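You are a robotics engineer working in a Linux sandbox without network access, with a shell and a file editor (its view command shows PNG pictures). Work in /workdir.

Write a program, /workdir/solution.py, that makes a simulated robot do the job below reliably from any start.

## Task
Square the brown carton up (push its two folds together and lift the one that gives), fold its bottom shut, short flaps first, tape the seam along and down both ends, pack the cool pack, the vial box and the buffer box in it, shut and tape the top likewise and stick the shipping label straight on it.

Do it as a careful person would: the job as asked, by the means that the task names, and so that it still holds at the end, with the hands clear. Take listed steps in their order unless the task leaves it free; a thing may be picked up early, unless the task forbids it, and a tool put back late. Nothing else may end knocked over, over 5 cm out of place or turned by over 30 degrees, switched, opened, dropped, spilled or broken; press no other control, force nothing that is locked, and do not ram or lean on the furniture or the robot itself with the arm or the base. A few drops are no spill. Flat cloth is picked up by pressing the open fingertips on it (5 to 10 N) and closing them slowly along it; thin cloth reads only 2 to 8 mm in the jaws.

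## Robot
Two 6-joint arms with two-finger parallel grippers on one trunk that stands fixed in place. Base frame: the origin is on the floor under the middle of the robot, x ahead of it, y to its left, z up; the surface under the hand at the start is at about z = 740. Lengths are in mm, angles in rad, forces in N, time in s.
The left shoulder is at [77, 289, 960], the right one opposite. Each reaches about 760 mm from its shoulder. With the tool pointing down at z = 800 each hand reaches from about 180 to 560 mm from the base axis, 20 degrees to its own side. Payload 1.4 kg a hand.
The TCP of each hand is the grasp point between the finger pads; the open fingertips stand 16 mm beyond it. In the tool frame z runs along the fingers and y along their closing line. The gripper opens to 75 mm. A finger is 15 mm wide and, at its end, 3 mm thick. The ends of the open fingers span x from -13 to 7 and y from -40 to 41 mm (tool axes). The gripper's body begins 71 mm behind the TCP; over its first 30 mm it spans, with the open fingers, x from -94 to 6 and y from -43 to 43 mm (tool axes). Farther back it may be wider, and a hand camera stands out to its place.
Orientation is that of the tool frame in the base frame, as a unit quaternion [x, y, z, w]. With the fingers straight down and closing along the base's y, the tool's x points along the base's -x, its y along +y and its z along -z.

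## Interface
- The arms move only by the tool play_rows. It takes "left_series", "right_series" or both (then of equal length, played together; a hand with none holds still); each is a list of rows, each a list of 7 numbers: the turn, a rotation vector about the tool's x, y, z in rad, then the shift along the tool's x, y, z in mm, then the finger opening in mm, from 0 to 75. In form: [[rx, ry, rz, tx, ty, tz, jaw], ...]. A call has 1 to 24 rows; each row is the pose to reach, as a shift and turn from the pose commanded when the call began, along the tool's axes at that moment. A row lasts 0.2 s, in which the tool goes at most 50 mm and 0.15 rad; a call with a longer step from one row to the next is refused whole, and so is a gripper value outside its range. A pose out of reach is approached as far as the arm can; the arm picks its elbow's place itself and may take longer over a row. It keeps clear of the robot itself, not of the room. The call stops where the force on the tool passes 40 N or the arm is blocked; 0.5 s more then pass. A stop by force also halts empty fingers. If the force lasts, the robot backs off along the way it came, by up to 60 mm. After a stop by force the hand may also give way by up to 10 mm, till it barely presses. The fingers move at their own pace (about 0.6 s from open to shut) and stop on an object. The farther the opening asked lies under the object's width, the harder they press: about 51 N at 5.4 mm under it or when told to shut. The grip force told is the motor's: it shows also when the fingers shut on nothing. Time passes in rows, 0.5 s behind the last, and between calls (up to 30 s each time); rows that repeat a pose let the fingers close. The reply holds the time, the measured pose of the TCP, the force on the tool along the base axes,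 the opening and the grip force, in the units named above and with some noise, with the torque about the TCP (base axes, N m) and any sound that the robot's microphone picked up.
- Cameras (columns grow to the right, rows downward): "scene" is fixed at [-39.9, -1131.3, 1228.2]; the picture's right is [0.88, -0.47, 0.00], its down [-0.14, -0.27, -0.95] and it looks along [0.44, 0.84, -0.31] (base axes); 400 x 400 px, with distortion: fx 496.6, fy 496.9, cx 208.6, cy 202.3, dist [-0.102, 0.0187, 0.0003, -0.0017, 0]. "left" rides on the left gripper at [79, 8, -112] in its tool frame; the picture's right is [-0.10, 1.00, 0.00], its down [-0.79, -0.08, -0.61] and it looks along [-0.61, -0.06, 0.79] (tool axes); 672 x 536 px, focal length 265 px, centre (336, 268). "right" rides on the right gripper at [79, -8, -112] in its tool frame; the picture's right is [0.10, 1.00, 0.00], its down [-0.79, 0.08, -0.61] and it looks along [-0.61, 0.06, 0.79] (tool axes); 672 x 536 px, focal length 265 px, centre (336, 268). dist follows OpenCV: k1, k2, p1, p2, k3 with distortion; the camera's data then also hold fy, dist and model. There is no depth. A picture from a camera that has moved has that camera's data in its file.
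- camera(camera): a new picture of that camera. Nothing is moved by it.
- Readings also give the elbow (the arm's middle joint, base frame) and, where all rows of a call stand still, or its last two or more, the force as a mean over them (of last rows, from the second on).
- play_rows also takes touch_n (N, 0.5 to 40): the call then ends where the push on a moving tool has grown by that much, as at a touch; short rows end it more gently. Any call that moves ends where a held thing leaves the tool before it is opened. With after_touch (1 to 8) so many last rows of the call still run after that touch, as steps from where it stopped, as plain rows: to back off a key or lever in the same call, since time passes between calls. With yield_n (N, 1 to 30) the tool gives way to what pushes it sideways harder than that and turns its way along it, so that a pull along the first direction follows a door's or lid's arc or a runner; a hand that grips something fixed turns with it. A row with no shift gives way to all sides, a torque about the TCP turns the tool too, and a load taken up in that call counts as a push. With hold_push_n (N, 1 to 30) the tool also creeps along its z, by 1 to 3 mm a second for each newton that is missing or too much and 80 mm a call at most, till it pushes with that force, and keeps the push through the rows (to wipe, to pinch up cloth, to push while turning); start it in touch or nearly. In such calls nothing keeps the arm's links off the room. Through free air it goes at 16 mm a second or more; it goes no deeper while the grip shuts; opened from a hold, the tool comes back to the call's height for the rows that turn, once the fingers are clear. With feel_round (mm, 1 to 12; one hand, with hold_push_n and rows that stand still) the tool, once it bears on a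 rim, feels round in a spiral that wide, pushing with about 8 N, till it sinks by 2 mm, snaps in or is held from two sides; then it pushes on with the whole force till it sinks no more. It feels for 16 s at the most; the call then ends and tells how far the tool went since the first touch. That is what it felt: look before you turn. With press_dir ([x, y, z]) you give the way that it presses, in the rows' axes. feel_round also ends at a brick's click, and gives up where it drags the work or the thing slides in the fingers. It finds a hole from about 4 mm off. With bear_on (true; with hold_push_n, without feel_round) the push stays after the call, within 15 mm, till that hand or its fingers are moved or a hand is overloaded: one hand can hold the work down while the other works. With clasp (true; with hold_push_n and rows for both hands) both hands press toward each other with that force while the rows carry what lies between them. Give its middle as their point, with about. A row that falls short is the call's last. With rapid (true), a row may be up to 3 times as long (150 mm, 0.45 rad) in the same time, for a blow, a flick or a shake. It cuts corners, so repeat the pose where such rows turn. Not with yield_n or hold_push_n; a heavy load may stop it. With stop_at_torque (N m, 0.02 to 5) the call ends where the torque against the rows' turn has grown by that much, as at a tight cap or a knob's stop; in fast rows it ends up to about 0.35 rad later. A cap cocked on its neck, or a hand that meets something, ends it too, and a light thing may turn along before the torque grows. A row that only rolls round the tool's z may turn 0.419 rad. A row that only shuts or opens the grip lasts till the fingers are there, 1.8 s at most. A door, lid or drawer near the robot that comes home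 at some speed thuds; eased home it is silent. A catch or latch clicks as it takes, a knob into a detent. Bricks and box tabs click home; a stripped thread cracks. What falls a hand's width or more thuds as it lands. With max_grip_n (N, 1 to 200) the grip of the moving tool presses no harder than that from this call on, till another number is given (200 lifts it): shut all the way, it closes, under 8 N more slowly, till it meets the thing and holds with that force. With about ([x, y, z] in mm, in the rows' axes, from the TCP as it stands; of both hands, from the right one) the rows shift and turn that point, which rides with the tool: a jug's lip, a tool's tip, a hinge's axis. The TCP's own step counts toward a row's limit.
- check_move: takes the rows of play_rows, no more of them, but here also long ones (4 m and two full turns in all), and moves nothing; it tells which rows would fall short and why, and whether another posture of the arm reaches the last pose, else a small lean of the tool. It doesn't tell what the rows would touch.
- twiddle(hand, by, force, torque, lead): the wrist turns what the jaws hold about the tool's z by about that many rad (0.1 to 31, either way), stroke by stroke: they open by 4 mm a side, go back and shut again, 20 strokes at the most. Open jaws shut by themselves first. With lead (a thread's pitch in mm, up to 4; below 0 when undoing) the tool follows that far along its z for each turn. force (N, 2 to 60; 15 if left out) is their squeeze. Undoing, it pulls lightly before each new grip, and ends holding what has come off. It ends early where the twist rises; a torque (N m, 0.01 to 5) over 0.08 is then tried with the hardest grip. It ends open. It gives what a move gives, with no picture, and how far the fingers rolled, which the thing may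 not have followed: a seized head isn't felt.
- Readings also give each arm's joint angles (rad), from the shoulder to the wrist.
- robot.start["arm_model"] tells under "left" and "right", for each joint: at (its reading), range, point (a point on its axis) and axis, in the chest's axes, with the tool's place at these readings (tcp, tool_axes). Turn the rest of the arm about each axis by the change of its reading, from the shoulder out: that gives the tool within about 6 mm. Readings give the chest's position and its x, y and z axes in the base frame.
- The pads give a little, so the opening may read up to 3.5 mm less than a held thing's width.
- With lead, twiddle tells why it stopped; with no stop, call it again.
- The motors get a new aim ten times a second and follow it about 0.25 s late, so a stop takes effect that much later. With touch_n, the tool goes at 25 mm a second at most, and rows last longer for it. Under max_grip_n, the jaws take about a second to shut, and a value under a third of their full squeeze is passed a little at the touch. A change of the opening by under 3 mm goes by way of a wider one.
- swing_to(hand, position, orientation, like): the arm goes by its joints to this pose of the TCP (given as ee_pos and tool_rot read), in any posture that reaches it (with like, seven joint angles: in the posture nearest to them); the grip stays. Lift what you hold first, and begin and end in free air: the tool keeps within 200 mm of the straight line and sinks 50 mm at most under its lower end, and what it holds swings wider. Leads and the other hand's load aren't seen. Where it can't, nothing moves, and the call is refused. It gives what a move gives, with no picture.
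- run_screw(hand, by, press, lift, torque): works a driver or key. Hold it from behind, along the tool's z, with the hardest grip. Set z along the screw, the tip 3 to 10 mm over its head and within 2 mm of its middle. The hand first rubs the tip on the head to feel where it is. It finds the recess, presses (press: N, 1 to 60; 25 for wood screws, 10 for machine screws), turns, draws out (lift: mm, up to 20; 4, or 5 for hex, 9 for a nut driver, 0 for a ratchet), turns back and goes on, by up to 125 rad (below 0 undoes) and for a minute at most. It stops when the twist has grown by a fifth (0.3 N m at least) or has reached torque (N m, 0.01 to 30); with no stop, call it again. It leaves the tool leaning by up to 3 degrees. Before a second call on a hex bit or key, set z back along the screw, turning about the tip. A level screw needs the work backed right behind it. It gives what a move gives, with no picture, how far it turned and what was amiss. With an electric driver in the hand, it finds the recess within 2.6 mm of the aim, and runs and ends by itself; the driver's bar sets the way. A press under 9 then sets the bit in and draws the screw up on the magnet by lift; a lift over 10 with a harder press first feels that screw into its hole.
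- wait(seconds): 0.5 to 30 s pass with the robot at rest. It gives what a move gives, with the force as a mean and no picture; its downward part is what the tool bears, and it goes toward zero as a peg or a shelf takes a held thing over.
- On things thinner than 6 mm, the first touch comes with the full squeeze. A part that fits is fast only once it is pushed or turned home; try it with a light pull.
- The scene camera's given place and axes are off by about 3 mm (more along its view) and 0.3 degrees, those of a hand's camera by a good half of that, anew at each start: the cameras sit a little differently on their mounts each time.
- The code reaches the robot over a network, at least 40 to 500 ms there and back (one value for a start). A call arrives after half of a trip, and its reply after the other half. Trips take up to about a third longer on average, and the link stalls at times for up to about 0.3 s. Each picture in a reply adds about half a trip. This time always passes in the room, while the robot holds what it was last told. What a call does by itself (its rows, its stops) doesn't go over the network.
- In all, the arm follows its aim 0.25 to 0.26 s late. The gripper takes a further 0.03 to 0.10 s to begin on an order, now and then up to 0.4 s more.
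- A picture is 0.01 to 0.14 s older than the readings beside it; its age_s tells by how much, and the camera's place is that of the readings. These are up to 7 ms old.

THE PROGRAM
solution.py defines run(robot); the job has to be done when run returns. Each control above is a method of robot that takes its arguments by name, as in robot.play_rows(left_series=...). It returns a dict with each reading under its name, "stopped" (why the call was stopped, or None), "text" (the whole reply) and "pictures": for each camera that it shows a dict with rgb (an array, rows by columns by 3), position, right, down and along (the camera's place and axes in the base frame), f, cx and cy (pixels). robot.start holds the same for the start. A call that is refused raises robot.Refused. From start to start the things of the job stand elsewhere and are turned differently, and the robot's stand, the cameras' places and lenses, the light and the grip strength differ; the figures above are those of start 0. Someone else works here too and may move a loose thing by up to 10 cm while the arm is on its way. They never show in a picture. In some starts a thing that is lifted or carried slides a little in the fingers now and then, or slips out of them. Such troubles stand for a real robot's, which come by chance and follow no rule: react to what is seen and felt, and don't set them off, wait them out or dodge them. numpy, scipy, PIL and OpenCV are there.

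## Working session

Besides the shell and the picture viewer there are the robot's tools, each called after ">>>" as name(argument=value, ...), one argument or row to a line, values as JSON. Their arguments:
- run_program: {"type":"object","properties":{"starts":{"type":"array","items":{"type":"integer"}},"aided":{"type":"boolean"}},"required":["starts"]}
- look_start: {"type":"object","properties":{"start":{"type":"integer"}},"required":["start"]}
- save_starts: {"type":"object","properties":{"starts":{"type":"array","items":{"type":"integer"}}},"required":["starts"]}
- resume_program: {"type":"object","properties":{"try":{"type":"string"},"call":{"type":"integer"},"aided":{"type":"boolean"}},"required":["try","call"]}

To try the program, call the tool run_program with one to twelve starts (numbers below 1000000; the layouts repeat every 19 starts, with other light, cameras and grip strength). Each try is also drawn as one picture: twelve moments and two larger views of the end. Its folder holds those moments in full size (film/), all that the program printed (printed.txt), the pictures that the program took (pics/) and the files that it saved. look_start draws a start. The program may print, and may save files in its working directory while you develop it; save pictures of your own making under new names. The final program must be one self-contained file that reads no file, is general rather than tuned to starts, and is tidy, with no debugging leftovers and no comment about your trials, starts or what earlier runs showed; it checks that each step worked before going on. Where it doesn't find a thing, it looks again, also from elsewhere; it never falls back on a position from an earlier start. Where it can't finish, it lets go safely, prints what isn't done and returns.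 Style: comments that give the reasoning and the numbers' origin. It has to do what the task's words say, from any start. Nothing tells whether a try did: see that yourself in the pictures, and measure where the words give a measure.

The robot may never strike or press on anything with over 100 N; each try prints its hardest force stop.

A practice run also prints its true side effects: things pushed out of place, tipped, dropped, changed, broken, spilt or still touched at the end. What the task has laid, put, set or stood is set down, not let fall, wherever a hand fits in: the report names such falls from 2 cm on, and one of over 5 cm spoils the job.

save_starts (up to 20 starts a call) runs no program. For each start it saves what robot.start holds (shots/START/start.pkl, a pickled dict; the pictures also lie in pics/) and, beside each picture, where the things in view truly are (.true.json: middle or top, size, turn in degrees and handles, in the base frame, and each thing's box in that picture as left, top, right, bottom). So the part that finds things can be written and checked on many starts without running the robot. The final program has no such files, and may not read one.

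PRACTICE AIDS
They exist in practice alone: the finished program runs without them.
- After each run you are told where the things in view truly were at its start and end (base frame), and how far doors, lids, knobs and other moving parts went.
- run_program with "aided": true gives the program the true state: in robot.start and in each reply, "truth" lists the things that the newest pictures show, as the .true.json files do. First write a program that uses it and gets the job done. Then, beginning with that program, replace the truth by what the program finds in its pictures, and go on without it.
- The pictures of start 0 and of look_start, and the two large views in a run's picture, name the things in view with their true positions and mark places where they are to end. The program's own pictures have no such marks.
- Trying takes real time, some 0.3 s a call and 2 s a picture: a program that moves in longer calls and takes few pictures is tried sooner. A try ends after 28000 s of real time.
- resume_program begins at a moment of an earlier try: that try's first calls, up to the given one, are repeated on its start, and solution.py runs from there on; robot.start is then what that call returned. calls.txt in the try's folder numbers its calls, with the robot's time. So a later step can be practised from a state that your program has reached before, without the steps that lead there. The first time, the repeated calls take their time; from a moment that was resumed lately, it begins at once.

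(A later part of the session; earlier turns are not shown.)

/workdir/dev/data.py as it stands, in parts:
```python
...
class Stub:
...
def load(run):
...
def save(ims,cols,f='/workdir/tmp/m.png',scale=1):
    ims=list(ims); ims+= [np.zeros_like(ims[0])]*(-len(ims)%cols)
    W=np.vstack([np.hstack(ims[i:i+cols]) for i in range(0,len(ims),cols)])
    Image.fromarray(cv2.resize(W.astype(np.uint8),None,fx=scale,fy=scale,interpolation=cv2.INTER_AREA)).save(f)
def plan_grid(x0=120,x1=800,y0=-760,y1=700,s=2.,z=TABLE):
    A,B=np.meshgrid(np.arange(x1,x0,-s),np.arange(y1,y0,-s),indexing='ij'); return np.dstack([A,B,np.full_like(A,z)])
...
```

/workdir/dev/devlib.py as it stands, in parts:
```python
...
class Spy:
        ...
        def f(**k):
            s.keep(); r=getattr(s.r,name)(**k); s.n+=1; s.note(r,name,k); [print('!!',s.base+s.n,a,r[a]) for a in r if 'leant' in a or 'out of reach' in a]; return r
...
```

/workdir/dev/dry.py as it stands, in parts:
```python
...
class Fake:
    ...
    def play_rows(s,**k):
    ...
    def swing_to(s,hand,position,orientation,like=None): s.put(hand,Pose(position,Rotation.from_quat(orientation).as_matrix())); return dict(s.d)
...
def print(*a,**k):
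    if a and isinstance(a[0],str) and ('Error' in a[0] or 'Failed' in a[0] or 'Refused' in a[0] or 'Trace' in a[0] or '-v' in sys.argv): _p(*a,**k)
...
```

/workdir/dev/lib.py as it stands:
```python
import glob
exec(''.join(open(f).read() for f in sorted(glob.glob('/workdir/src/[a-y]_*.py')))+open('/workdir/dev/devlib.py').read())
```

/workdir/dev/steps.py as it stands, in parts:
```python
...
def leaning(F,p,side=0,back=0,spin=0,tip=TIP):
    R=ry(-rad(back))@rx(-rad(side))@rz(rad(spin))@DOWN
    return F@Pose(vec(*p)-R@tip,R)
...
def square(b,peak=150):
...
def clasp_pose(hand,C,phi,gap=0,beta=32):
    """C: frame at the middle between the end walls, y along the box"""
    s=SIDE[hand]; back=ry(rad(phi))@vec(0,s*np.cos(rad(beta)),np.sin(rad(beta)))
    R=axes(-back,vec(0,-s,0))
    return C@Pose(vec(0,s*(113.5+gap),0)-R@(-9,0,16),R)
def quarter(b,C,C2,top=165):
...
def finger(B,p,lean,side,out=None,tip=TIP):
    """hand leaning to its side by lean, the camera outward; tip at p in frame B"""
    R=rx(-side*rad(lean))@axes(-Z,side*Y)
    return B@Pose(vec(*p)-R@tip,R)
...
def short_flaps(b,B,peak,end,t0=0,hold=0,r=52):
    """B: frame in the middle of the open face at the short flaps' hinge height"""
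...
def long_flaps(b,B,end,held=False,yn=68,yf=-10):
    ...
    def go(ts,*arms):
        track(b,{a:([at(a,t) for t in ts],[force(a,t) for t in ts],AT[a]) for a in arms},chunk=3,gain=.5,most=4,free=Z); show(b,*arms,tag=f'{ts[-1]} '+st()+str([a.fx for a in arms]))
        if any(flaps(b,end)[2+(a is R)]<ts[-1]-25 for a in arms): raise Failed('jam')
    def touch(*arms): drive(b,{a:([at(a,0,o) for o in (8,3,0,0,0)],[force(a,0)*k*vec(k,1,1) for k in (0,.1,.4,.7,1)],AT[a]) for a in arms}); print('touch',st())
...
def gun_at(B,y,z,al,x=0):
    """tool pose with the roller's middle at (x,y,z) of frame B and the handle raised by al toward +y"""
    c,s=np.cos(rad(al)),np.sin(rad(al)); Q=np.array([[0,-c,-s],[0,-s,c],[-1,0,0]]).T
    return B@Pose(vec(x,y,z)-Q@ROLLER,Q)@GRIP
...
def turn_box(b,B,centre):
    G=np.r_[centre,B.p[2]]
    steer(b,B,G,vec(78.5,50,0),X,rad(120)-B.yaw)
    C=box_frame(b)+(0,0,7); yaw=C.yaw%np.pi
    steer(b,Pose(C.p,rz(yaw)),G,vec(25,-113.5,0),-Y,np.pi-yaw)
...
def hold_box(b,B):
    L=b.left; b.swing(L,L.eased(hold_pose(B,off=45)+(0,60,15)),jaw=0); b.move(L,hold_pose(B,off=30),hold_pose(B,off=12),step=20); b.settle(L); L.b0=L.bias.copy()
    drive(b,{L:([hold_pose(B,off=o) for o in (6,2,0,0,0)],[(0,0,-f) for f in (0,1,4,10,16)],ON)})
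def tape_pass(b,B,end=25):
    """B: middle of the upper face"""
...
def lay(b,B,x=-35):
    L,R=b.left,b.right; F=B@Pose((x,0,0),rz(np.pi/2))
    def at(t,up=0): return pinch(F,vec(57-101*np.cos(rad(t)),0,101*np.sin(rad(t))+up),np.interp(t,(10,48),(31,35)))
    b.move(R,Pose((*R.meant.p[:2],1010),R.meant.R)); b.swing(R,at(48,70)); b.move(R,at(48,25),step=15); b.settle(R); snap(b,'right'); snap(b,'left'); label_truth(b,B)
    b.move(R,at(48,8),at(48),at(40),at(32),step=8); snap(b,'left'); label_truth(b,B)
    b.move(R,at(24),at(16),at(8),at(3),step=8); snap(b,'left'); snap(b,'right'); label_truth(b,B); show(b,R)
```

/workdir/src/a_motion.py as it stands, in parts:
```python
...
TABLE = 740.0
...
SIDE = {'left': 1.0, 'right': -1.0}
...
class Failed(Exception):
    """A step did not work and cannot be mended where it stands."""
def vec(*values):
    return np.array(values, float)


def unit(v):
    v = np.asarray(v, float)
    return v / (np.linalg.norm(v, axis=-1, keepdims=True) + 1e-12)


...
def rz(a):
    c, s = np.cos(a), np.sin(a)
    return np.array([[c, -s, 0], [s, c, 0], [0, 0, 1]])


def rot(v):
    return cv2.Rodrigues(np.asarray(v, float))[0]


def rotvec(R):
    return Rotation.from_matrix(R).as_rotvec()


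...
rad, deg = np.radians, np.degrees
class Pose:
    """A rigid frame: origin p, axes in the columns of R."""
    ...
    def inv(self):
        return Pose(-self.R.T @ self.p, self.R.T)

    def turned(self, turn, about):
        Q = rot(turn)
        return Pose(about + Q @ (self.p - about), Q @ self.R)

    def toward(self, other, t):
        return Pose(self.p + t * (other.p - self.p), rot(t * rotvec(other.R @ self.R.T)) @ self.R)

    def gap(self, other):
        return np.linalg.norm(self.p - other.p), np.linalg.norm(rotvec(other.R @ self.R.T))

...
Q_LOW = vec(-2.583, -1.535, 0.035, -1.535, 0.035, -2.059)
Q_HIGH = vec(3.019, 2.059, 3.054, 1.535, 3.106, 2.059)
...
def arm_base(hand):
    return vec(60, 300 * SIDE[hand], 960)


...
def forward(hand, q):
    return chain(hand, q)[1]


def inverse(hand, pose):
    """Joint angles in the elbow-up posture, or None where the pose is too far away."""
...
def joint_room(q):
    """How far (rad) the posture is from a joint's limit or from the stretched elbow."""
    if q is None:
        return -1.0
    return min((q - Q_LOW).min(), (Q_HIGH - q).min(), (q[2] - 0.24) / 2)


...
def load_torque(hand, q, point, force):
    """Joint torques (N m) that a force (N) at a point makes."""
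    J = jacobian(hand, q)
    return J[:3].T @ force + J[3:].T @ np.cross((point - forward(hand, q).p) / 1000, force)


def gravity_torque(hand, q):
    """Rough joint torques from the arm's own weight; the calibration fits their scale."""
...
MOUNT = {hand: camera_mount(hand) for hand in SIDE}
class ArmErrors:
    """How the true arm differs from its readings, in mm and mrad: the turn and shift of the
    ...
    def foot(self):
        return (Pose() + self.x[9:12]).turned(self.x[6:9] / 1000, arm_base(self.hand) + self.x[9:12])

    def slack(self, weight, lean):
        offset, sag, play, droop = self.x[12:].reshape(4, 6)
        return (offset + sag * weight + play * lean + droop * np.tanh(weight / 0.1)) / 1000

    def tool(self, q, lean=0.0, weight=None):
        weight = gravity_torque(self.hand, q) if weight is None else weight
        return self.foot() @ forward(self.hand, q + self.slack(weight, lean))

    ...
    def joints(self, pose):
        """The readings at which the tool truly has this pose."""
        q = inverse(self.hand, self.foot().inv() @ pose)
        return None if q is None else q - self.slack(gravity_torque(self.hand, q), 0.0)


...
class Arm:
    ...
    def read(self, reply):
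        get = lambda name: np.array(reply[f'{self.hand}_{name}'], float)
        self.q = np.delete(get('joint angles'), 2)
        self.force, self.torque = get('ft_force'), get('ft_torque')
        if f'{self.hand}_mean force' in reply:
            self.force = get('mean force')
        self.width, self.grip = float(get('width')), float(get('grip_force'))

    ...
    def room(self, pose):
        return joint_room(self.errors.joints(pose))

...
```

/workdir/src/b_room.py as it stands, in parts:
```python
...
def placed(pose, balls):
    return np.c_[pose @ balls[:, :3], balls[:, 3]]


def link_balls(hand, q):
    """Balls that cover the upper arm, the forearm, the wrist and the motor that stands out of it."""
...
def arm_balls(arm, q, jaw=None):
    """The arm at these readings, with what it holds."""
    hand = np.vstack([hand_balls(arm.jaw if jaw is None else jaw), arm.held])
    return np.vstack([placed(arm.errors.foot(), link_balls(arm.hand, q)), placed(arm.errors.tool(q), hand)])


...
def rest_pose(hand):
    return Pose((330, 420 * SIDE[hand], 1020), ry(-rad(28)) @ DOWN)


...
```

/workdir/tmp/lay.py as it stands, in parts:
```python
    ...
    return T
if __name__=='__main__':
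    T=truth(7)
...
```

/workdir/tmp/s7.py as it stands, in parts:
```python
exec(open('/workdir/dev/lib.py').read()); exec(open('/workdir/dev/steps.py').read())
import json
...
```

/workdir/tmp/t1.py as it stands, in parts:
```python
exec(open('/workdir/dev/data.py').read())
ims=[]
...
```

View /workdir/tmp/m.png

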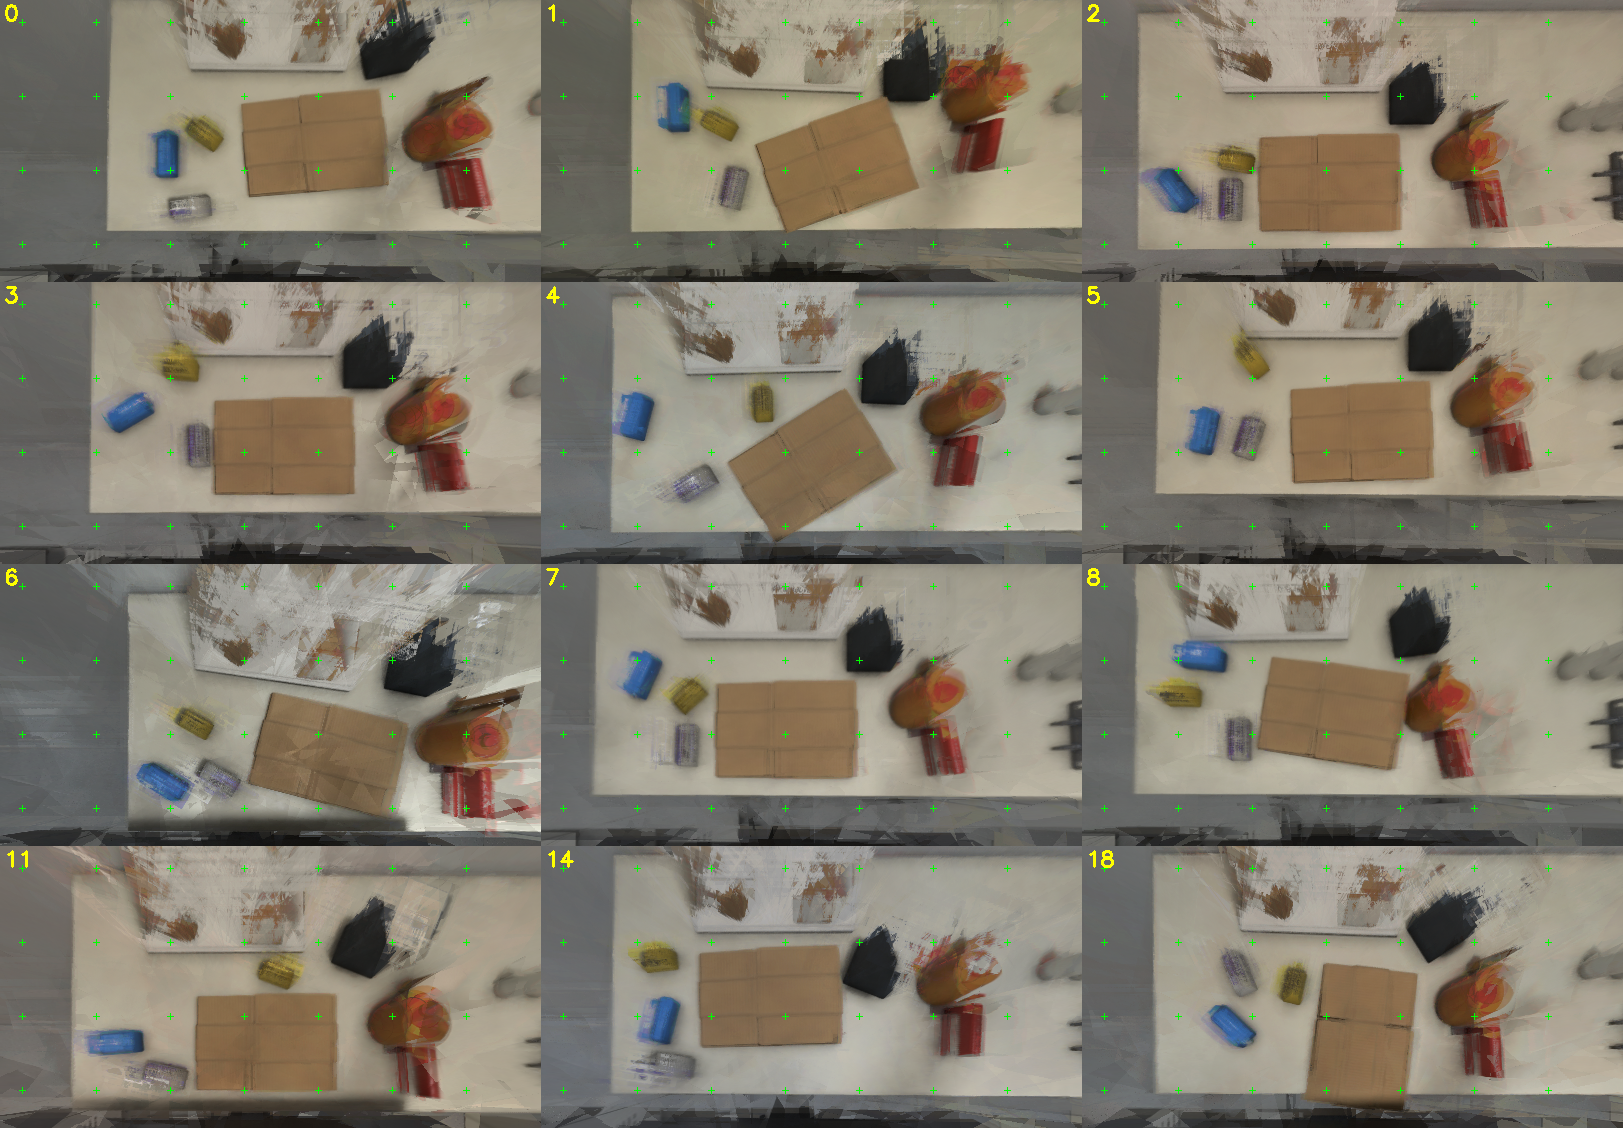

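```bash
cd /workdir; cat > tmp/sweep.py <<'E'
exec(open('/workdir/dev/data.py').read()); exec(open('/workdir/dev/steps.py').read().replace("raise Failed('jam')","pass"))
log=pickle.load(open('runs/069_start7/log.pkl','rb'))
_p=print; print=lambda *a,**k:None; show=snap=lambda *a,**k:None; carton_truth=lambda b:''; th=lambda b:90; flaps=lambda b,e:[90]*4; tr=lambda b,k:dict(centre=0,yaw=0,tilt=0)
class B2(Body):
    def __init__(s):
        super().__init__(Stub(log[0])); s.rows=[]; s.robot.base=s.robot.n=0
        for a in s.arms.values(): a.goal=a.q=a.errors.joints(rest_pose(a.hand)); a.load=None
    def play(s,paths,jaws=None,biases=None,**o):
        for a,rows in paths.items():
            a.jaw=float(np.ravel((jaws or {}).get(a,a.jaw))[-1]); s.rows+=[(a,q,a.jaw) for q in rows]; a.goal=a.q=rows[-1]
def sim(step,x,y):
    global lying_frame,box_frame
    b=B2(); F=Pose((x,y,TABLE)); lying_frame=lambda b:F; box_frame=lambda b:F
    try:
        if step=='square': square(b)
        if step=='quarter': quarter(b,F+(0,0,76.5),F+(0,0,126.5)); quarter(b,F+(0,0,126.5),F+(0,0,78.5)); quarter(b,F+(0,0,78.5),F+(0,0,54))
        if step=='short b': short_flaps(b,F+(0,0,173.5),152,'')
        if step=='short t': short_flaps(b,F+(0,0,99),103,'')
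        if step=='long b': long_flaps(b,F+(0,0,173.5),'')
        if step=='long t': long_flaps(b,F+(0,0,99),'',True)
        if step[:4]=='tape':
            B=F+(0,0,180.5 if step[-1]=='b' else 106); b.right.goal=b.right.errors.joints(gun_at(B,-165,40,95)); b.right.jaw=22; hold_box(b,B); tape_pass(b,B)
        if step[:4]=='turn':
            B=F+(0,0,180.5 if step[-1]=='b' else 106); box_frame=lambda b:Pose(B.p-(0,0,7),rz(rad(120))); turn_box(b,B,(x,y))
        if step=='lay': lay(b,F+(0,0,106))
    except Exception as e: return None
    return b
label_truth=lambda *a:None
STEPS=('square','quarter','short b','long b','tape b','turn b','short t','long t','tape t','turn t','lay')
if __name__=='__main__':
  ys=(120,80,40,0,-40,-80,-120)
  for k in range(0,len(STEPS),4):
    _p('    '+''.join('%-31s'%s for s in STEPS[k:k+4])); _p('    '+(''.join('%4d'%y for y in ys)+'   ')*4)
    for x in (450,425,400,375,350,325,300):
        o='%d '%x
        for s in STEPS[k:k+4]:
            for y in ys:
                b=sim(s,x,y)
                low=[joint_room(q) for a,q,j in b.rows if forward(a.hand,q).p[2]<(TABLE+215 if s[-1]=='b' else TABLE+ (200 if s=='quarter' else 150))] if b else None
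                o+='%4d'%(100*min(low)) if low else '   .'
            o+='   '
        _p(o)
E
time python3 tmp/sweep.py
```

```text
    square                         quarter                        short b                        long b                         
     120  80  40   0 -40 -80-120    120  80  40   0 -40 -80-120    120  80  40   0 -40 -80-120    120  80  40   0 -40 -80-120   
450    .   .   .   .   7  22  12      .   .   .   1   .   .   .     24  36  40  43  40  36  24      8  18  27  36  43  44  38   
425    .   .   .   .  20  20  10      .   .   .  10   .   .   .     36  40  45  49  45  40  36     16  26  36  45  53  53  48   
400    .   .   .  11  29  18   7      .   .   5  17   5   .   .     37  44  50  54  50  44  37     22  32  43  53  62  61  57   
375    .   .   .  21  28  16   4      .   .  11  22  11   .   .     40  48  54  59  54  48  40     27  38  50  60  66  58  51   
350    .   .   9  28  27  13   1      .   .   .  11   .   .   .     42  50  57  62  57  50  42      .  43  56  67  59  50  44   
325    .   .  18  33  25  10   .      .   .   .   .   .   .   .     43  52  60  66  60  52  43      .   .  61  64  53  44  37   
300    .   0  24  37  22   7   .      .   .   .   .   .   .   .     43  53  61  68  61  53  43      .   .  66  59  48  38  31   
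    tape b                         turn b                         short t                        long t                         
     120  80  40   0 -40 -80-120    120  80  40   0 -40 -80-120    120  80  40   0 -40 -80-120    120  80  40   0 -40 -80-120   
450    .  13  22  31  38  41  35     21  21  22  21  21  17  19     42  50  56  61  56  50  42      9  17  26  27  18   9   8   
425   11  21  31  40  48  51  46     24  22  22  21  19  18  16     50  58  63  68  63  58  50      5  13  22  32  26  17   8   
400   17  28  38  48  57  60  55     24  24  26  22  21  21  20     57  64  70  74  70  64  57      1   9  18  29  33  23  14   
375   22  33  45  55  65  67  63     26  26  28  28  24  22  19     63  70  76  80  76  70  63      .   5  14  24  36  29  20   
350   27  38  51  62  71  72  70     27  28  27  27  24  23  20     69  76  81  85  81  76  69      .   0   9  20  32  34  24   
325   30  43  56  68  71  73  68     27  30  34  36  36  27  23     72  80  86  90  86  80  72      .   .   4  15  27  28  20   
300   33  46  61  70  72  74  63     31  36  37  39  40  36  27     68  71  76  84  76  71  68      .   .   .   9  22  21  12   
    tape t                         turn t                         lay                            
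     120  80  40   0 -40 -80-120    120  80  40   0 -40 -80-120    120  80  40   0 -40 -80-120    120  80  40   0 -40 -80-120   
450   23  32  42  51  52  48  43     21  20  21  20  18  19  16     68  64  59  55  52  50  50   
425   30  41  51  60  61  57  53     20  20  20  20  19  18  18     70  65  60  56  52  50  50   
400   37  48  59  69  68  65  61     26  30  27  25  21  21  18     72  67  61  56  52  50  50   
375   43  55  66  70  70   .   .     29  33  36  30  27  22  21     75  69  63  57  53  50  50   
350   48  61  70  70   .   .   .     38  41  46  42  35  31  24     77  71  64  58  53  50  50   
325   53  66  70   .   .   .   .     43  48  53  51  44  37  25     80  71  65  60  54  51  51   
300   57  71  70   .   .   .   .     37  39  45  43  36  32  31     71  62  55  51  52  51  51   <string>:30: RuntimeWarning: divide by zero encountered in scalar divide

real	2m23.336s
user	2m23.138s
sys	0m0.124s
```

```bash
cd /workdir; cat > tmp/sw2.py <<'E'
__name__='x'; exec(open('/workdir/tmp/sweep.py').read())
b=B2(); L,R=b.left,b.right
def tab(fs):
  ys=(120,80,40,0,-40,-80,-120)
  _p('    '+''.join('%-31s'%s for s in fs)); _p('    '+(''.join('%4d'%y for y in ys)+'   ')*len(fs))
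  for x in (425,400,375,350,325):
    _p(x,'   '.join(''.join('%4d'%(100*f(Pose((x,y,TABLE)))) for y in ys) for f in fs.values()))
cl=lambda phi,z,g=0:lambda F:min(a.room(clasp_pose(a.hand,F+(0,0,z),phi,g)) for a in (L,R))
tab({'-56 76':cl(-56,76),'-56 165':cl(-56,165),'34 165':cl(34,165),'34 54':cl(34,54)})
fold=lambda t:vec(3,111-220-150*np.cos(rad(t)),3.5+150*np.sin(rad(t)))
at=lambda t:lambda F:R.room(finger(F,fold(t)+(-3,-3,2),np.interp(t,(30,105,150),(20,-8,-12)),-1,tip=vec(-28,0,-2)))
tab({'R150':at(150),'R105':at(105),'Lstop':lambda F:L.room(leaning(F,(3,116,-1),50)),'Rfold':lambda F:R.room(leaning(F,(3,-272,1),6,8))})
ims=[]
for s in STEPS:
    b=sim(s,380,0); G=plan_grid(130,700,-520,480,3); H=np.full(G.shape[:2],250.)
    for a,q,j in b.rows:
        a.held=np.zeros((0,4))
        for x,y,z,r in arm_balls(a,q,j):
            if z-r-TABLE<250:
                i,k=int((700-x)/3),int((480-y)/3); w=int(r/3)+4; sl=np.s_[max(i-w,0):i+w+1,max(k-w,0):k+w+1]
                d2=(G[sl][...,0]-x)**2+(G[sl][...,1]-y)**2; rr=max(r,6); H[sl]=np.minimum(H[sl],np.where(d2<rr*rr,z-TABLE-np.sqrt(np.maximum(r*r-d2,0)),250))
    im=np.full(H.shape+(3,),255,np.uint8)
    for h,c in ((240,(225,225,225)),(150,(170,200,255)),(90,(90,200,90)),(70,(255,200,0)),(50,(255,0,0))): im[H<h]=c
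    for x in range(200,701,100):
        for y in range(-500,401,100): cv2.drawMarker(im,(int((480-y)/3),int((700-x)/3)),(0,0,0),0,7 if (x,y)==(400,0) else 2)
    cv2.putText(im,s,(4,16),0,.5,(0,0,0),1); im[0]=im[:,0]=0; ims.append(im)
save(ims,4)
E
python3 tmp/sw2.py 2>/dev/null
```

```text
    -56 76                         -56 165                        34 165                         34 54                          
     120  80  40   0 -40 -80-120    120  80  40   0 -40 -80-120    120  80  40   0 -40 -80-120    120  80  40   0 -40 -80-120   
425   20  26  32  42  32  26  20     20  26  34  44  34  26  20    -25 -13  -1  12  -1 -13 -25    -14   5  24  39  24   5 -14
400   19  18  22  32  22  18  19     19  25  33  44  33  25  19    -19  -6   5  19   5  -6 -19    -19   2  24  43  24   2 -19
375    9   8  11  22  11   8   9     17  23  31  37  31  23  17    -24   0  11  26  11   0 -24    -24   0  22  42  22   0 -24
350    0  -3   0  10   0  -3   0     15  21  27  27  27  21  15    -29  -5  17  33  17  -5 -29    -29  -5  19  42  19  -5 -29
325  -11 -16 -14  -2 -14 -16 -11     13  20  17  17  17  20  13    -36 -10  17  38  17 -10 -36    -36 -10  17  41  17 -10 -36
    R150                           R105                           Lstop                          Rfold                          
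     120  80  40   0 -40 -80-120    120  80  40   0 -40 -80-120    120  80  40   0 -40 -80-120    120  80  40   0 -40 -80-120   
425 -100-100-100-100  20  34  44   -100-100   9  21  29  35  40     64  66  66  67  68  71  70     70  74  78  80  81  81  79
400 -100-100-100  11  29  40  49   -100   2  17  27  34  40  44     68  66  66  67  69  71  75     76  81  84  86  87  87  86
375 -100-100  -8  21  35  45  54    -11  11  23  31  38  43  47     68  66  66  67  69  72  76     82  87  90  92  93  93  92
350 -100-100   9  28  40  50  58      2  18  28  35  41  46  50     69  66  66  67  69  73  77     88  92  88  84  82  82  85
325 -100-100  18  33  44  54  61     10  22  31  38  44  48  51     69  67  66  67  70  74  79     93  85  78  73  71  71  74
```

View /workdir/tmp/m.png

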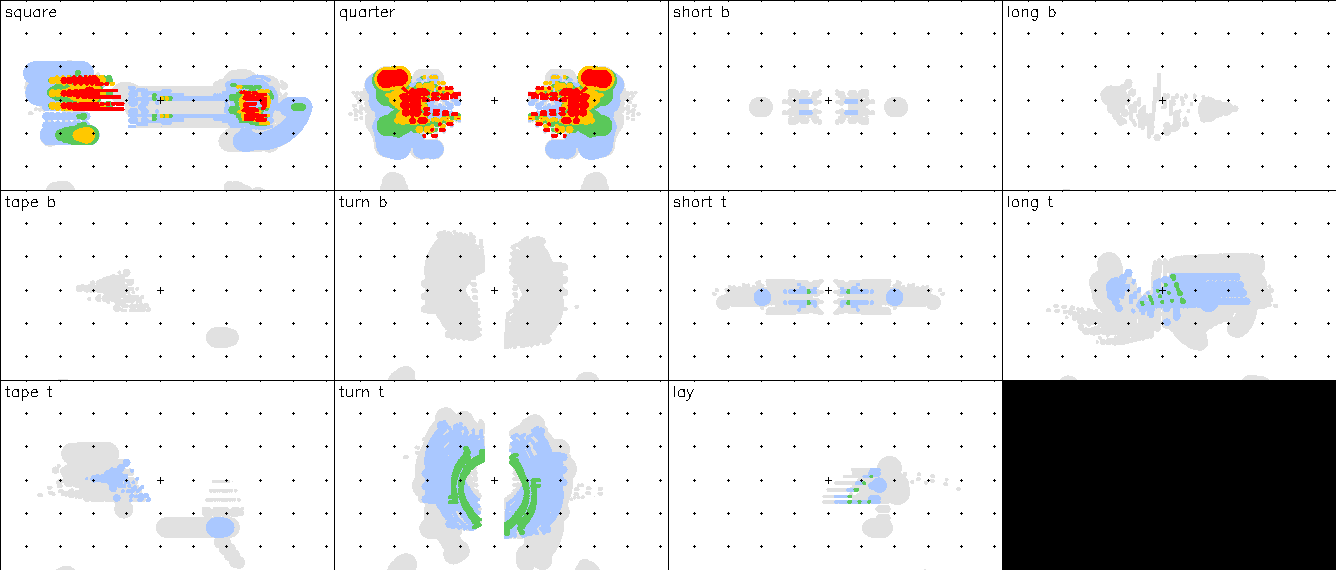

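```bash
cd /workdir; cat > tmp/sw3.py <<'E'
__name__='x'; exec(open('/workdir/tmp/sweep.py').read())
b=B2(); L,R=b.left,b.right
def ev(beta,a0,x0,x1,y=0,top=160):
    rm=9; low=999; lowf=999
    for phi,z,x in ((a0,76,x0),(a0,126,x0),(a0,top,x0),(a0+45,top,(x0+x1)/2),(a0+90,top,x1),(a0+90,126,x1),(a0+90,74,x1)):
        for a in (L,R):
            P=clasp_pose(a.hand,Pose((x,y,TABLE+z)),phi,0,beta); q=a.errors.joints(P); rm=min(rm,joint_room(q))
            if q is not None:
                B=arm_balls(a,q,75); h=B[:,2]-B[:,3]-TABLE; far=np.abs(B[:,1]-y)>190; low=min(low,h[far].min()); lowf=min(lowf,h[~far].min())
    return rm,low,lowf
for beta in (26,32,38,44,50):
    for a0 in (-70,-63,-56,-49,-42):
        best=max((ev(beta,a0,x0,x1)[0],x0,x1) for x0 in (380,400) for x1 in (340,360,380,400))
        _p(beta,a0,best[1:],'room %.2f low %d %d'%ev(beta,a0,*best[1:]),'| y25 %.2f'%ev(beta,a0,*best[1:],25)[0],'| 385: %.2f'%ev(beta,a0,385,385)[0])
for phi,z in ((-56,76),(34,74),(34,165)): _p(np.round(L.errors.joints(clasp_pose('left',Pose((385,0,TABLE+z)),phi)),2).tolist())
E
python3 tmp/sw3.py 2>/dev/null
```

```text
26 -70 (400, 400) room 0.00 low -3 16 | y25 -0.05 | 385: -0.06
26 -63 (400, 400) room 0.18 low -4 16 | y25 0.11 | 385: 0.12
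26 -56 (400, 360) room 0.37 low -4 18 | y25 0.25 | 385: 0.31
26 -49 (400, 340) room 0.30 low -2 20 | y25 0.19 | 385: 0.18
26 -42 (400, 340) room 0.18 low -4 19 | y25 0.08 | 385: 0.05
32 -70 (400, 400) room -0.06 low 0 18 | y25 -0.10 | 385: -0.13
32 -63 (400, 400) room 0.13 low 0 19 | y25 0.08 | 385: 0.07
32 -56 (400, 340) room 0.33 low 2 21 | y25 0.26 | 385: 0.26
32 -49 (400, 340) room 0.24 low 5 24 | y25 0.15 | 385: 0.12
32 -42 (400, 340) room 0.12 low 3 23 | y25 0.04 | 385: -0.01
38 -70 (400, 400) room -0.12 low 4 20 | y25 -0.15 | 385: -0.20
38 -63 (400, 400) room 0.08 low 6 22 | y25 0.04 | 385: 0.01
38 -56 (400, 340) room 0.30 low 9 25 | y25 0.23 | 385: 0.20
38 -49 (400, 340) room 0.19 low 13 28 | y25 0.11 | 385: 0.06
38 -42 (400, 340) room 0.06 low 11 27 | y25 -0.00 | 385: -0.07
44 -70 (400, 400) room -0.18 low 8 22 | y25 -0.19 | 385: -0.26
44 -63 (400, 400) room 0.04 low 11 25 | y25 0.02 | 385: -0.03
44 -56 (400, 340) room 0.26 low 15 28 | y25 0.19 | 385: 0.14
44 -49 (400, 340) room 0.13 low 20 32 | y25 0.07 | 385: -0.00
44 -42 (400, 340) room 0.00 low 19 31 | y25 -0.05 | 385: -0.14
50 -70 (400, 400) room -0.23 low 12 24 | y25 -0.22 | 385: -0.31
50 -63 (400, 400) room 0.01 low 17 27 | y25 0.01 | 385: -0.06
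50 -56 (400, 340) room 0.20 low 22 31 | y25 0.15 | 385: 0.08
50 -49 (400, 340) room 0.07 low 28 36 | y25 0.03 | 385: -0.06
50 -42 (400, 340) room -0.06 low 27 35 | y25 -0.10 | 385: -0.21
[0.05, 0.8, 2.59, -1.27, 0.6, 1.62]
[0.04, 0.92, 1.72, 1.04, 0.54, 1.63]
[0.04, 0.7, 1.69, 1.29, 0.54, 1.63]
```

```bash
cd /workdir; cat dev/hand.py; cat >> tmp/sw3.py <<'E'
for phi,z in ((-56,76),(34,74),(34,54)):
    q=L.errors.joints(clasp_pose('left',Pose((385,0,TABLE+z)),phi)); B=arm_balls(L,q,75); n=len(link_balls('left',q)); h=B[:,2]-B[:,3]-TABLE
    _p(phi,z,[(i-n,B[i].round(),int(h[i])) for i in (h[:n].argmin(),n+h[n:].argmin())])
E
sed -i 's/^for beta in (26.*/for beta in ():/' tmp/sw3.py; python3 tmp/sw3.py 2>/dev/null; cat runs/062_start7/printed.txt | head -24 | cut -c1-200; ls runs/062_start7/film
```

```text
def hand_cloud(jaw=0):
    P=[]
    for z in np.arange(16,-67,-6.):
        k=(16-z)/82
        for x in np.linspace(-10-80*k,6,int(2+12*k)):
            for s in (-1,1):
                for y in (0,3+30*k): P.append((x,s*(jaw/2+y),z))
    for z in (-71,-85):
        for x in np.linspace(-90,6,9):
            for y in np.linspace(-50,50,9): P.append((x,y,z))
    for z in np.arange(-90,-200,-12.):
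        for a in np.arange(12)*np.pi/6: P.append((-44+35*np.cos(a),35*np.sin(a),z))
    for x in np.linspace(62,105,5):
        for y in np.linspace(-22,22,4):
            for z in np.linspace(-99,-145,5): P.append((x,y,z))
    for x in np.linspace(0,60,6):
        for y in (-12,12): P.append((x,y,-135))
    return np.array(P)
from scipy.spatial import cKDTree
def clearance(A,B,ja=0,jb=0):
    a,c=A@hand_cloud(ja),B@hand_cloud(jb); d,i=cKDTree(a).query(c); k=d.argmin(); return d[k],hand_cloud(ja)[i[k]],hand_cloud(jb)[k]
def seg(a,b,r,n=None):
    n=n or int(np.linalg.norm(b-a)/15)+2; return np.c_[np.linspace(a,b,n),np.full(n,r)]
def arm_balls(hand,q,jaw=0):
    (S,E,W4,W5),T=chain(hand,q); up=unit(E-S); side=unit(np.cross(Z,S-arm_base(hand))); fore=rot(side*(q[2]))@up; knee=W4-245*fore
    H=T@hand_cloud(jaw)
    return np.vstack([seg(arm_base(hand)-(0,0,70),arm_base(hand),50),seg(S,E,42),seg(E,knee,45),seg(knee,W4,36),seg(W4,W5,42),np.c_[H,np.full(len(H),2)]])
def gun_balls(G):
    P=[seg(vec(-143,-18,29),vec(-25,-18,29),19),seg(vec(143,-52,14),vec(143,-52,44),13),seg(vec(143,-52,3),vec(0,-20,3),8)]
    for a in np.arange(12)*np.pi/6: P.append(seg(vec(37+42*np.cos(a),8+42*np.sin(a),14),vec(37+42*np.cos(a),8+42*np.sin(a),44),13))
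    P=np.vstack(P); return np.c_[G@P[:,:3],P[:,3]]
def gap(A,B):
    D=np.linalg.norm(A[:,None,:3]-B[None,:,:3],axis=2)-A[:,None,3]-B[None,:,3]; return D.min()
def platform_gap(A):
    A=A[8:]; d=np.maximum(np.abs(A[:,:3]-(30,0,876))-(100,380,17),0); return (np.linalg.norm(d,axis=1)-A[:,3]).min()
[0.05, 0.8, 2.59, -1.27, 0.6, 1.62]
[0.04, 0.92, 1.72, 1.04, 0.54, 1.63]
[0.04, 0.7, 1.69, 1.29, 0.54, 1.63]
-56 76 [(np.int64(-2), array([330., 287., 853.,  40.]), 73), (np.int64(27), array([367., 226., 743.,   1.]), 2)]
34 74 [(np.int64(-1), array([474., 285., 838.,  36.]), 62), (np.int64(9), array([429., 226., 754.,   1.]), 12)]
34 54 [(np.int64(-1), array([474., 285., 818.,  36.]), 42), (np.int64(9), array([429., 226., 734.,   1.]), -7)]
#235  l at [380.3 139.1 874.2] off [ 2.2  6.9 -0.8] turn [ 0.2 -0.4  1.5] F [ 0.2 12.7  2.4] w 74.7 g 0 
#235  r at [ 375.3 -117.3  875.4] off [ 7.1 -5.2  0.4] turn [-0.4 -0.6 -1.4] F [ -2.4 -13.8   2.4] w 74.7 g 0 
#236  l at [398.3 145.9 915.4] off [-0.7  3.6 -3. ] turn [ 1.1 -2.  -1.3] F [-1.5  8.   1.2] w 74.9 g 0 
#236  r at [ 397.  -108.1  909.7] off [-1.9 -5.8 -8.7] turn [-3.1 -1.3  1.7] F [-4.6 -8.5 -0.1] w 74.8 g 0 
l 89.2 | b 90.8 | r 89.2 | bottom l92 r92 f90 b90 | top l0 r0 f0 b0 | carton [390.0, 18.0, 817.0] y90 t1 | carton inside [394.0, 9.0, 911.0] y88 tNone
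#237  l at [397.1 146.8 837. ] off [-1.8  4.5  8.1] turn [-0.1  0.3 -0.4] F [-6.2 10.2  7.2] w 75.0 g 2 
#237  r at [ 397.4 -106.7  831.8] off [-1.5 -4.4  3. ] turn [-1.  -0.5  0.7] F [ -4.9 -10.7   5.6] w 75.0 g 0 
#238  l at [401.  177.2 833.4] off [ 2.  -0.1  1.5] turn [ 0.1 -0.9 -0. ] F [-3.5 -2.9  0.7] w 74.7 g 0 
#238  r at [ 400.1 -134.9  831. ] off [ 1.2  2.4 -0.8] turn [-0.2 -0.   0.7] F [-5.3  2.1  1.7] w 74.6 g 0 
l 89.2 | b 90.8 | r 89.2 | bottom l92 r91 f90 b90 | top l0 r0 f0 b0 | carton [390.0, 19.0, 742.0] y91 t0 | carton inside [394.0, 9.0, 911.0] y88 tNone
[390.  20. 819.] 0.5115558665870424
#246  l at [380.  149.1 828.4] off [4.4 6.9 0.4] turn [ 0.1 -0.4  1.8] F [-0.7 13.4  3.2] w 74.6 g 0 
#246  r at [ 386.  -107.8  832.2] off [ 8.3 -5.4  4.2] turn [ 0.4 -1.8 -1.3] F [ -3.3 -12.1   2.1] w 74.8 g 0 
#247  l at [390.2 171.3 913.2] off [ 1.2  4.  -5.2] turn [ 1.6 -2.  -1.2] F [ 0.8  9.2 -2. ] w 75.0 g 0 
#247  r at [388.2 -83.8 909.5] off [-0.7 -6.4 -8.8] turn [-2.7 -1.5  1.3] F [-5.1 -9.8 -0.3] w 74.6 g 0 
l 89.3 | b 90.8 | r 89.2 | bottom l91 r91 f90 b90 | top l0 r0 f0 b0 | carton [299.0, 44.0, 897.0] y89 t91 | carton inside [394.0, 9.0, 911.0] y88 tNone
#248  l at [389.9 171.4 812.1] off [0.9 4.1 7.7] turn [ 1.5 -1.  -1.4] F [-6.6  8.8  8.7] w 74.6 g 0 
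#248  r at [390.2 -83.3 811.3] off [ 1.3 -6.   7. ] turn [-2.4 -0.2  0.7] F [ -8.5 -11.6  12.7] w 74.2 g 0 
#249  l at [393.3 198.2 815.9] off [ 4.3 -4.1  8.6] turn [-0.8 -0.6 -0.2] F [-4.  -2.7  3.3] w 74.4 g 0 
#249  r at [ 391.5 -105.2  818. ] off [ 2.6  7.1 10.7] turn [ 1.6 -1.   0.3] F [-2.8  3.8  5.2] w 74.5 g 0 
l 89.2 | b 90.8 | r 89.2 | bottom l91 r91 f90 b90 | top l0 r0 f0 b0 | carton [298.0, 44.0, 792.0] y90 t90 | carton inside [394.0, 9.0, 911.0] y88 tNone
[375.  45. 792.] 0.0 call 251
#258 grip l at [554.8 379.2 765.9] off [ 1.4 -0.6  2.9] turn [-0.1 -0.5 -0.4] F [-4.6 -0.5  1. ] w 55.0 g 22 
#264 over l at [374.3  41.8 966.7] off [-0.5  1.7 -1.3] turn [0.2 0.3 0.5] F [-0.5  2.   0.9] w 55.0 g 21 
00_277s.png
01_292s.png
02_325s.png
03_342s.png
04_384s.png
05_407s.png
06_453s.png
07_470s.png
08_520s.png
09_548s.png
10_609s.png
11_640s.png
```

```bash
cd /workdir; mkdir -p old; cp -r src old/src_v1; python3 - <<'E'
s=open('src/a_motion.py').read()
a=s.index("    def tool(self, q, lean=0.0, weight=None):")
s=s[:a]+'''    def tool(self, q, lean, weight):
        return self.foot() @ forward(self.hand, q + self.slack(weight, lean))

    def mount(self):
        nominal = MOUNT[self.hand]
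        return Pose(nominal.p + self.x[3:6], rot(self.x[:3] / 1000) @ nominal.R)


# -------------------------------------------------------------------- motion

# Each joint comes to rest this far (rad) short of its aim, from friction.
FRICTION = vec(4.0, 12.0, 12.0, 8.0, 7.5, 6.5) / 1000
# The joints' stiffness (N m / rad), from the force readings against the lag behind the aim.
# The force readings themselves are too rough, so forces are made by aiming beyond the contact.
STIFFNESS = vec(80, 75, 80, 17, 13, 12)
OPEN = 75.0
TIP = vec(-3, 0, 16)    # the middle of the fingers' ends in the tool frame


class Arm:
    def __init__(self, hand, reply):
        self.hand, self.side, self.errors = hand, SIDE[hand], ArmErrors(hand)
        self.read(reply)
        self.aim = self.q.copy()        # joints of the commanded pose
        self.goal = self.q.copy()       # joints that the arm is meant to have
        self.lean = np.zeros(6)         # -1..1: the side on which each joint's friction is taken up
        self.trim = np.zeros(6)         # extra aim that took up the last of the way to this place
        self.push = np.zeros(6)         # extra aim with which the tool presses
        self.jaw = float(np.clip(self.width, 0, OPEN))
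        self.white = np.ones(3)         # the bare table's colour in this hand's camera
        self.hold()

    def hold(self, thing=None, frame=None):
        """Notes what the hand holds, with its frame in the tool frame; or that it is empty."""
        self.thing, self.grasp = thing, frame
        self.held = placed(frame, thing.balls()) if thing else np.zeros((0, 4))

    def read(self, reply):
        self.q = np.delete(np.array(reply[f'{self.hand}_joint angles'], float), 2)
        self.width = float(reply[f'{self.hand}_width'])

    def burden(self, q):
        """The joint torques from what the hand holds."""
        if not self.thing:
            return np.zeros(6)
        return load_torque(self.hand, q, forward(self.hand, q) @ self.grasp @ self.thing.balance, -self.thing.weight * Z)

    def weight(self, q):
        return gravity_torque(self.hand, q) + self.burden(q)

    def tool(self, q, lean=0.0):
        return self.errors.tool(q, lean, self.weight(q))

    def joints(self, pose):
        """The readings at which the tool truly has this pose."""
        q = inverse(self.hand, self.errors.foot().inv() @ pose)
        return None if q is None else q - self.errors.slack(self.weight(q), 0.0)

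    def reach(self, pose):
        q = self.joints(pose)
        if joint_room(q) < 0:
            raise Failed(f'the {self.hand} arm does not reach {np.round(pose.p)}')
        return q

    @property
    def pose(self):
        return self.tool(self.q, self.lean)

    @property
    def meant(self):
        return self.tool(self.goal)

    def room(self, pose):
        return joint_room(self.joints(pose))

    def eased(self, pose, room=0.08):
        """The pose, with the wrist leaned toward the shoulder as far as reaching it needs."""
        axis = unit(np.cross(pose.p - arm_base(self.hand), Z))
        for lean in rad(np.arange(0, 61, 4)):
            leaned = pose.turned(axis * lean, pose.p)
            if self.room(leaned) > room:
                return leaned
        return pose

    def effort(self, q, force, at):
        """The extra aim with which the tool's point `at` exerts a force (N) without giving way."""
        return load_torque(self.hand, q, forward(self.hand, q) @ at, np.asarray(force, float)) / STIFFNESS

    def line(self, poses, step=30.0, turn=0.11):
        """Joint rows that take the tool straight from pose to pose."""
        rows, last = [], self.meant
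        for pose in poses:
            far, angle = last.gap(pose)
            n = max(1, int(np.ceil(max(far / step, angle / turn) - 1e-6)))
            rows += [self.reach(last.toward(pose, t)) for t in np.arange(1, n + 1) / n]
            last = pose
        return rows


class Body:
    """Both arms, moved in true coordinates."""

    def __init__(self, robot):
        self.robot = robot
        self.arms = {hand: Arm(hand, robot.start) for hand in SIDE}
        self.both = self.left, self.right = tuple(self.arms.values())
        self.things = {}                # what stands on the table, by name
        self.heard = []                 # the sounds since the list was last cleared

    def take(self, reply):
        for arm in self.both:
            arm.read(reply)
        if reply.get('heard'):
            self.heard.append(str(reply['heard']))
        return reply

    def anchor(self):
        """The commanded poses are not among the readings, so command the present ones anew."""
        for arm in self.both:
            pose = forward(arm.hand, arm.q)
            try:
                self.take(self.robot.swing_to(
                    hand=arm.hand, position=pose.p.tolist(), like=np.insert(arm.q, 2, 0).tolist(),
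                    orientation=Rotation.from_matrix(pose.R).as_quat().tolist()))
            except self.robot.Refused:
                pass                    # a stop leaves the command near the readings anyway
            arm.aim = inverse(arm.hand, pose)
            arm.goal, arm.lean, arm.trim, arm.push = arm.aim.copy(), np.zeros(6), np.zeros(6), np.zeros(6)

    def play(self, paths, jaws=None, pushes=None, **options):
        """Plays joint rows ({arm: rows}) together. jaws gives an arm's opening and pushes its
        effort, as one value or one for each row. Raises Failed if the robot stops."""
        count = max(len(rows) for rows in paths.values())

        def per_row(values, dims):
            values = np.array(values, float)
            values = values[None] if values.ndim < dims else values
            at = np.linspace(0, len(values) - 1, count) if len(values) > 1 else np.zeros(count)
            low = np.floor(at).astype(int)
            part = (at - low).reshape((-1,) + (1,) * (dims - 1))
            return values[low] * (1 - part) + values[np.minimum(low + 1, len(values) - 1)] * part

        plans = {}
        for arm, rows in paths.items():
            lean, last, plan = arm.lean, arm.goal, [np.r_[arm.aim, arm.goal, arm.lean, arm.push, arm.jaw]]
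            for goal, push, jaw in zip(per_row(rows, 2), per_row((pushes or {}).get(arm, arm.push), 2),
                                       per_row((jaws or {}).get(arm, arm.jaw), 1)):
                lean = np.clip(lean + (goal - last) / 0.002, -1, 1)
                aim = goal + FRICTION * lean + arm.trim + push - arm.burden(goal) / STIFFNESS
                plan.append(np.r_[np.clip(aim, Q_LOW + 0.002, Q_HIGH - 0.002), goal, lean, push, jaw])
                last = goal
            plans[arm] = np.array(plan)

        # Split any row that would pass the limits of 50 mm and 0.15 rad.
        steps = {arm: [] for arm in plans}
        for i in range(count):
            gaps = [forward(arm.hand, plan[i, :6]).gap(forward(arm.hand, plan[i + 1, :6]))
                    for arm, plan in plans.items()]
            n = int(np.max(np.array(gaps) / (46, 0.138))) + 1
            for arm, plan in plans.items():
                part = np.linspace(plan[i], plan[i + 1], n + 1)[1:]
                part[:, 24] = plan[i + 1, 24]
                steps[arm] += list(part)

        total = len(next(iter(steps.values())))
        for part in np.array_split(np.arange(total), -(-total // 24)):
            series = {}
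            for arm in plans:
                start = forward(arm.hand, arm.aim).inv()
                rows = [(start @ forward(arm.hand, steps[arm][i][:6]), steps[arm][i][24]) for i in part]
                series[arm.hand + '_series'] = [[*map(float, rotvec(pose.R)), *map(float, pose.p), float(jaw)]
                                                for pose, jaw in rows]
            reply = self.take(self.robot.play_rows(**series, **options))
            for arm in plans:
                last = steps[arm][part[-1]]
                arm.aim, arm.goal, arm.lean, arm.push = last[:24].reshape(4, 6).copy()
                arm.jaw = last[24]
            why = reply['stopped'] or next((key for key in reply if 'out of reach' in key), None)
            if why:
                self.anchor()
                raise Failed(f'the move was stopped: {why}')

    def move(self, ways, step=30.0, jaws=None):
        """Takes hands straight through poses ({arm: poses}), pressing on nothing."""
        self.play({arm: arm.line(poses, step) for arm, poses in ways.items()}, jaws, {arm: np.zeros(6) for arm in ways})

    def fingers(self, arm, jaw, rows=3, **options):
        self.play({arm: [arm.goal] * rows}, {arm: jaw}, **options)

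    def settle(self, *arms, within=1.2, tries=3):
        """In free air: take up what friction and load have left of the way to the goal."""
        for _ in range(tries):
            off = [arm for arm in arms if max(arm.pose.gap(arm.meant) / vec(within, within / 120)) > 1]
            if not off:
                return
            for arm in off:
                miss = arm.goal - arm.q
                lean = np.where(np.abs(miss) > 0.0015, np.sign(miss), arm.lean)
                # No more than friction and weight can explain, in case the hand is not free after all.
                arm.trim = np.clip(arm.trim + np.where(lean * arm.lean > 0.5, miss, 0.5 * miss), -0.04, 0.04)
                arm.lean = lean
            self.play({arm: [arm.goal] * 2 for arm in off})

    def press(self, plans, jaws=None):
        """Takes hands through poses while they exert forces. plans gives for each arm a point of
        its tool and a list of (pose, force), one for each row."""
        paths = {arm: [arm.reach(pose) for pose, _ in rows] for arm, (_, rows) in plans.items()}
        self.play(paths, jaws, {arm: [arm.effort(q, force, point) for q, (_, force) in zip(paths[arm], rows)]
                                for arm, (point, rows) in plans.items()})

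    def follow(self, plans, extra):
        """Like press, but every three rows it adds half of the level force that the lag shows
        to be missing, up to 4 N. `extra` keeps that force for each arm."""
        for first in range(0, len(next(iter(plans.values()))[1]), 3):
            self.press({arm: (point, [(pose, force + extra[arm]) for pose, force in rows[first:first + 3]])
                        for arm, (point, rows) in plans.items()})
            for arm, (point, _) in plans.items():
                torques = np.array([load_torque(arm.hand, arm.q, forward(arm.hand, arm.q) @ point, way) for way in (X, Y)])
                lag = (arm.meant @ point - arm.pose @ point)[:2]
                force = extra[arm] + 0.5 * np.r_[np.linalg.solve(1000 * (torques / STIFFNESS) @ torques.T, lag), 0]
                extra[arm] = force * min(1, 4 / (np.linalg.norm(force) + 1e-9))
'''
open('src/a_motion.py','w').write(s)
E
python3 - <<'E'
import pickle
log=pickle.load(open('/workdir/runs/065_start7/log.pkl','rb'))
for d in log:
    if d.get('heard'): print(repr(d['heard']))
import glob,collections
C=collections.Counter()
for f in glob.glob('/workdir/runs/*/log.pkl'):
    try:
        for d in pickle.load(open(f,'rb')):
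            if d.get('stopped'): C[d['stopped'][:150]]+=1
    except Exception as e: pass
for k,v in C.most_common(12): print(v,k)
print(list(log[3].keys()))
E
```

```text
'rip, rip, rip'
'rip, rip'
'rip, rip'
'snap'
2 stopped in row 1 (left hand): the force on the tool passed its limit at 40 N (the readings are from after the stop); the commanded pose is now the mea
2 stopped in row 9 (right hand): the arm was blocked; the commanded pose is now the measured one
1 stopped in row 2 (right hand): the force on the tool passed its limit at 40 N (the readings are from after the stop); the commanded pose is now the me
1 stopped in row 7 (right hand): the arm was blocked; the commanded pose is now the measured one
1 stopped in row 6 (right hand): the held thing left the tool; the commanded pose is now the measured one
1 stopped in row 1 (right hand): the force on the tool passed its limit at 40 N (the readings are from after the stop); the commanded pose is now the me
1 stopped in row 1 (right hand): the held thing left the tool; the commanded pose is now the measured one
['stopped', 'text', 't', 'left_ee_pos', 'left_tool_rot', 'left_ft_force', 'left_ft_torque', 'left_width', 'left_grip_force', 'left_joint angles', 'left_elbow', 'right_ee_pos', 'right_tool_rot', 'right_ft_force', 'right_ft_torque', 'right_width', 'right_grip_force', 'right_joint angles', 'right_elbow', "left joints allow a turn about the tool's z of", "right joints allow a turn about the tool's z of", 'chest position', 'chest axes', 'truth', 'pictures', 'call']
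```

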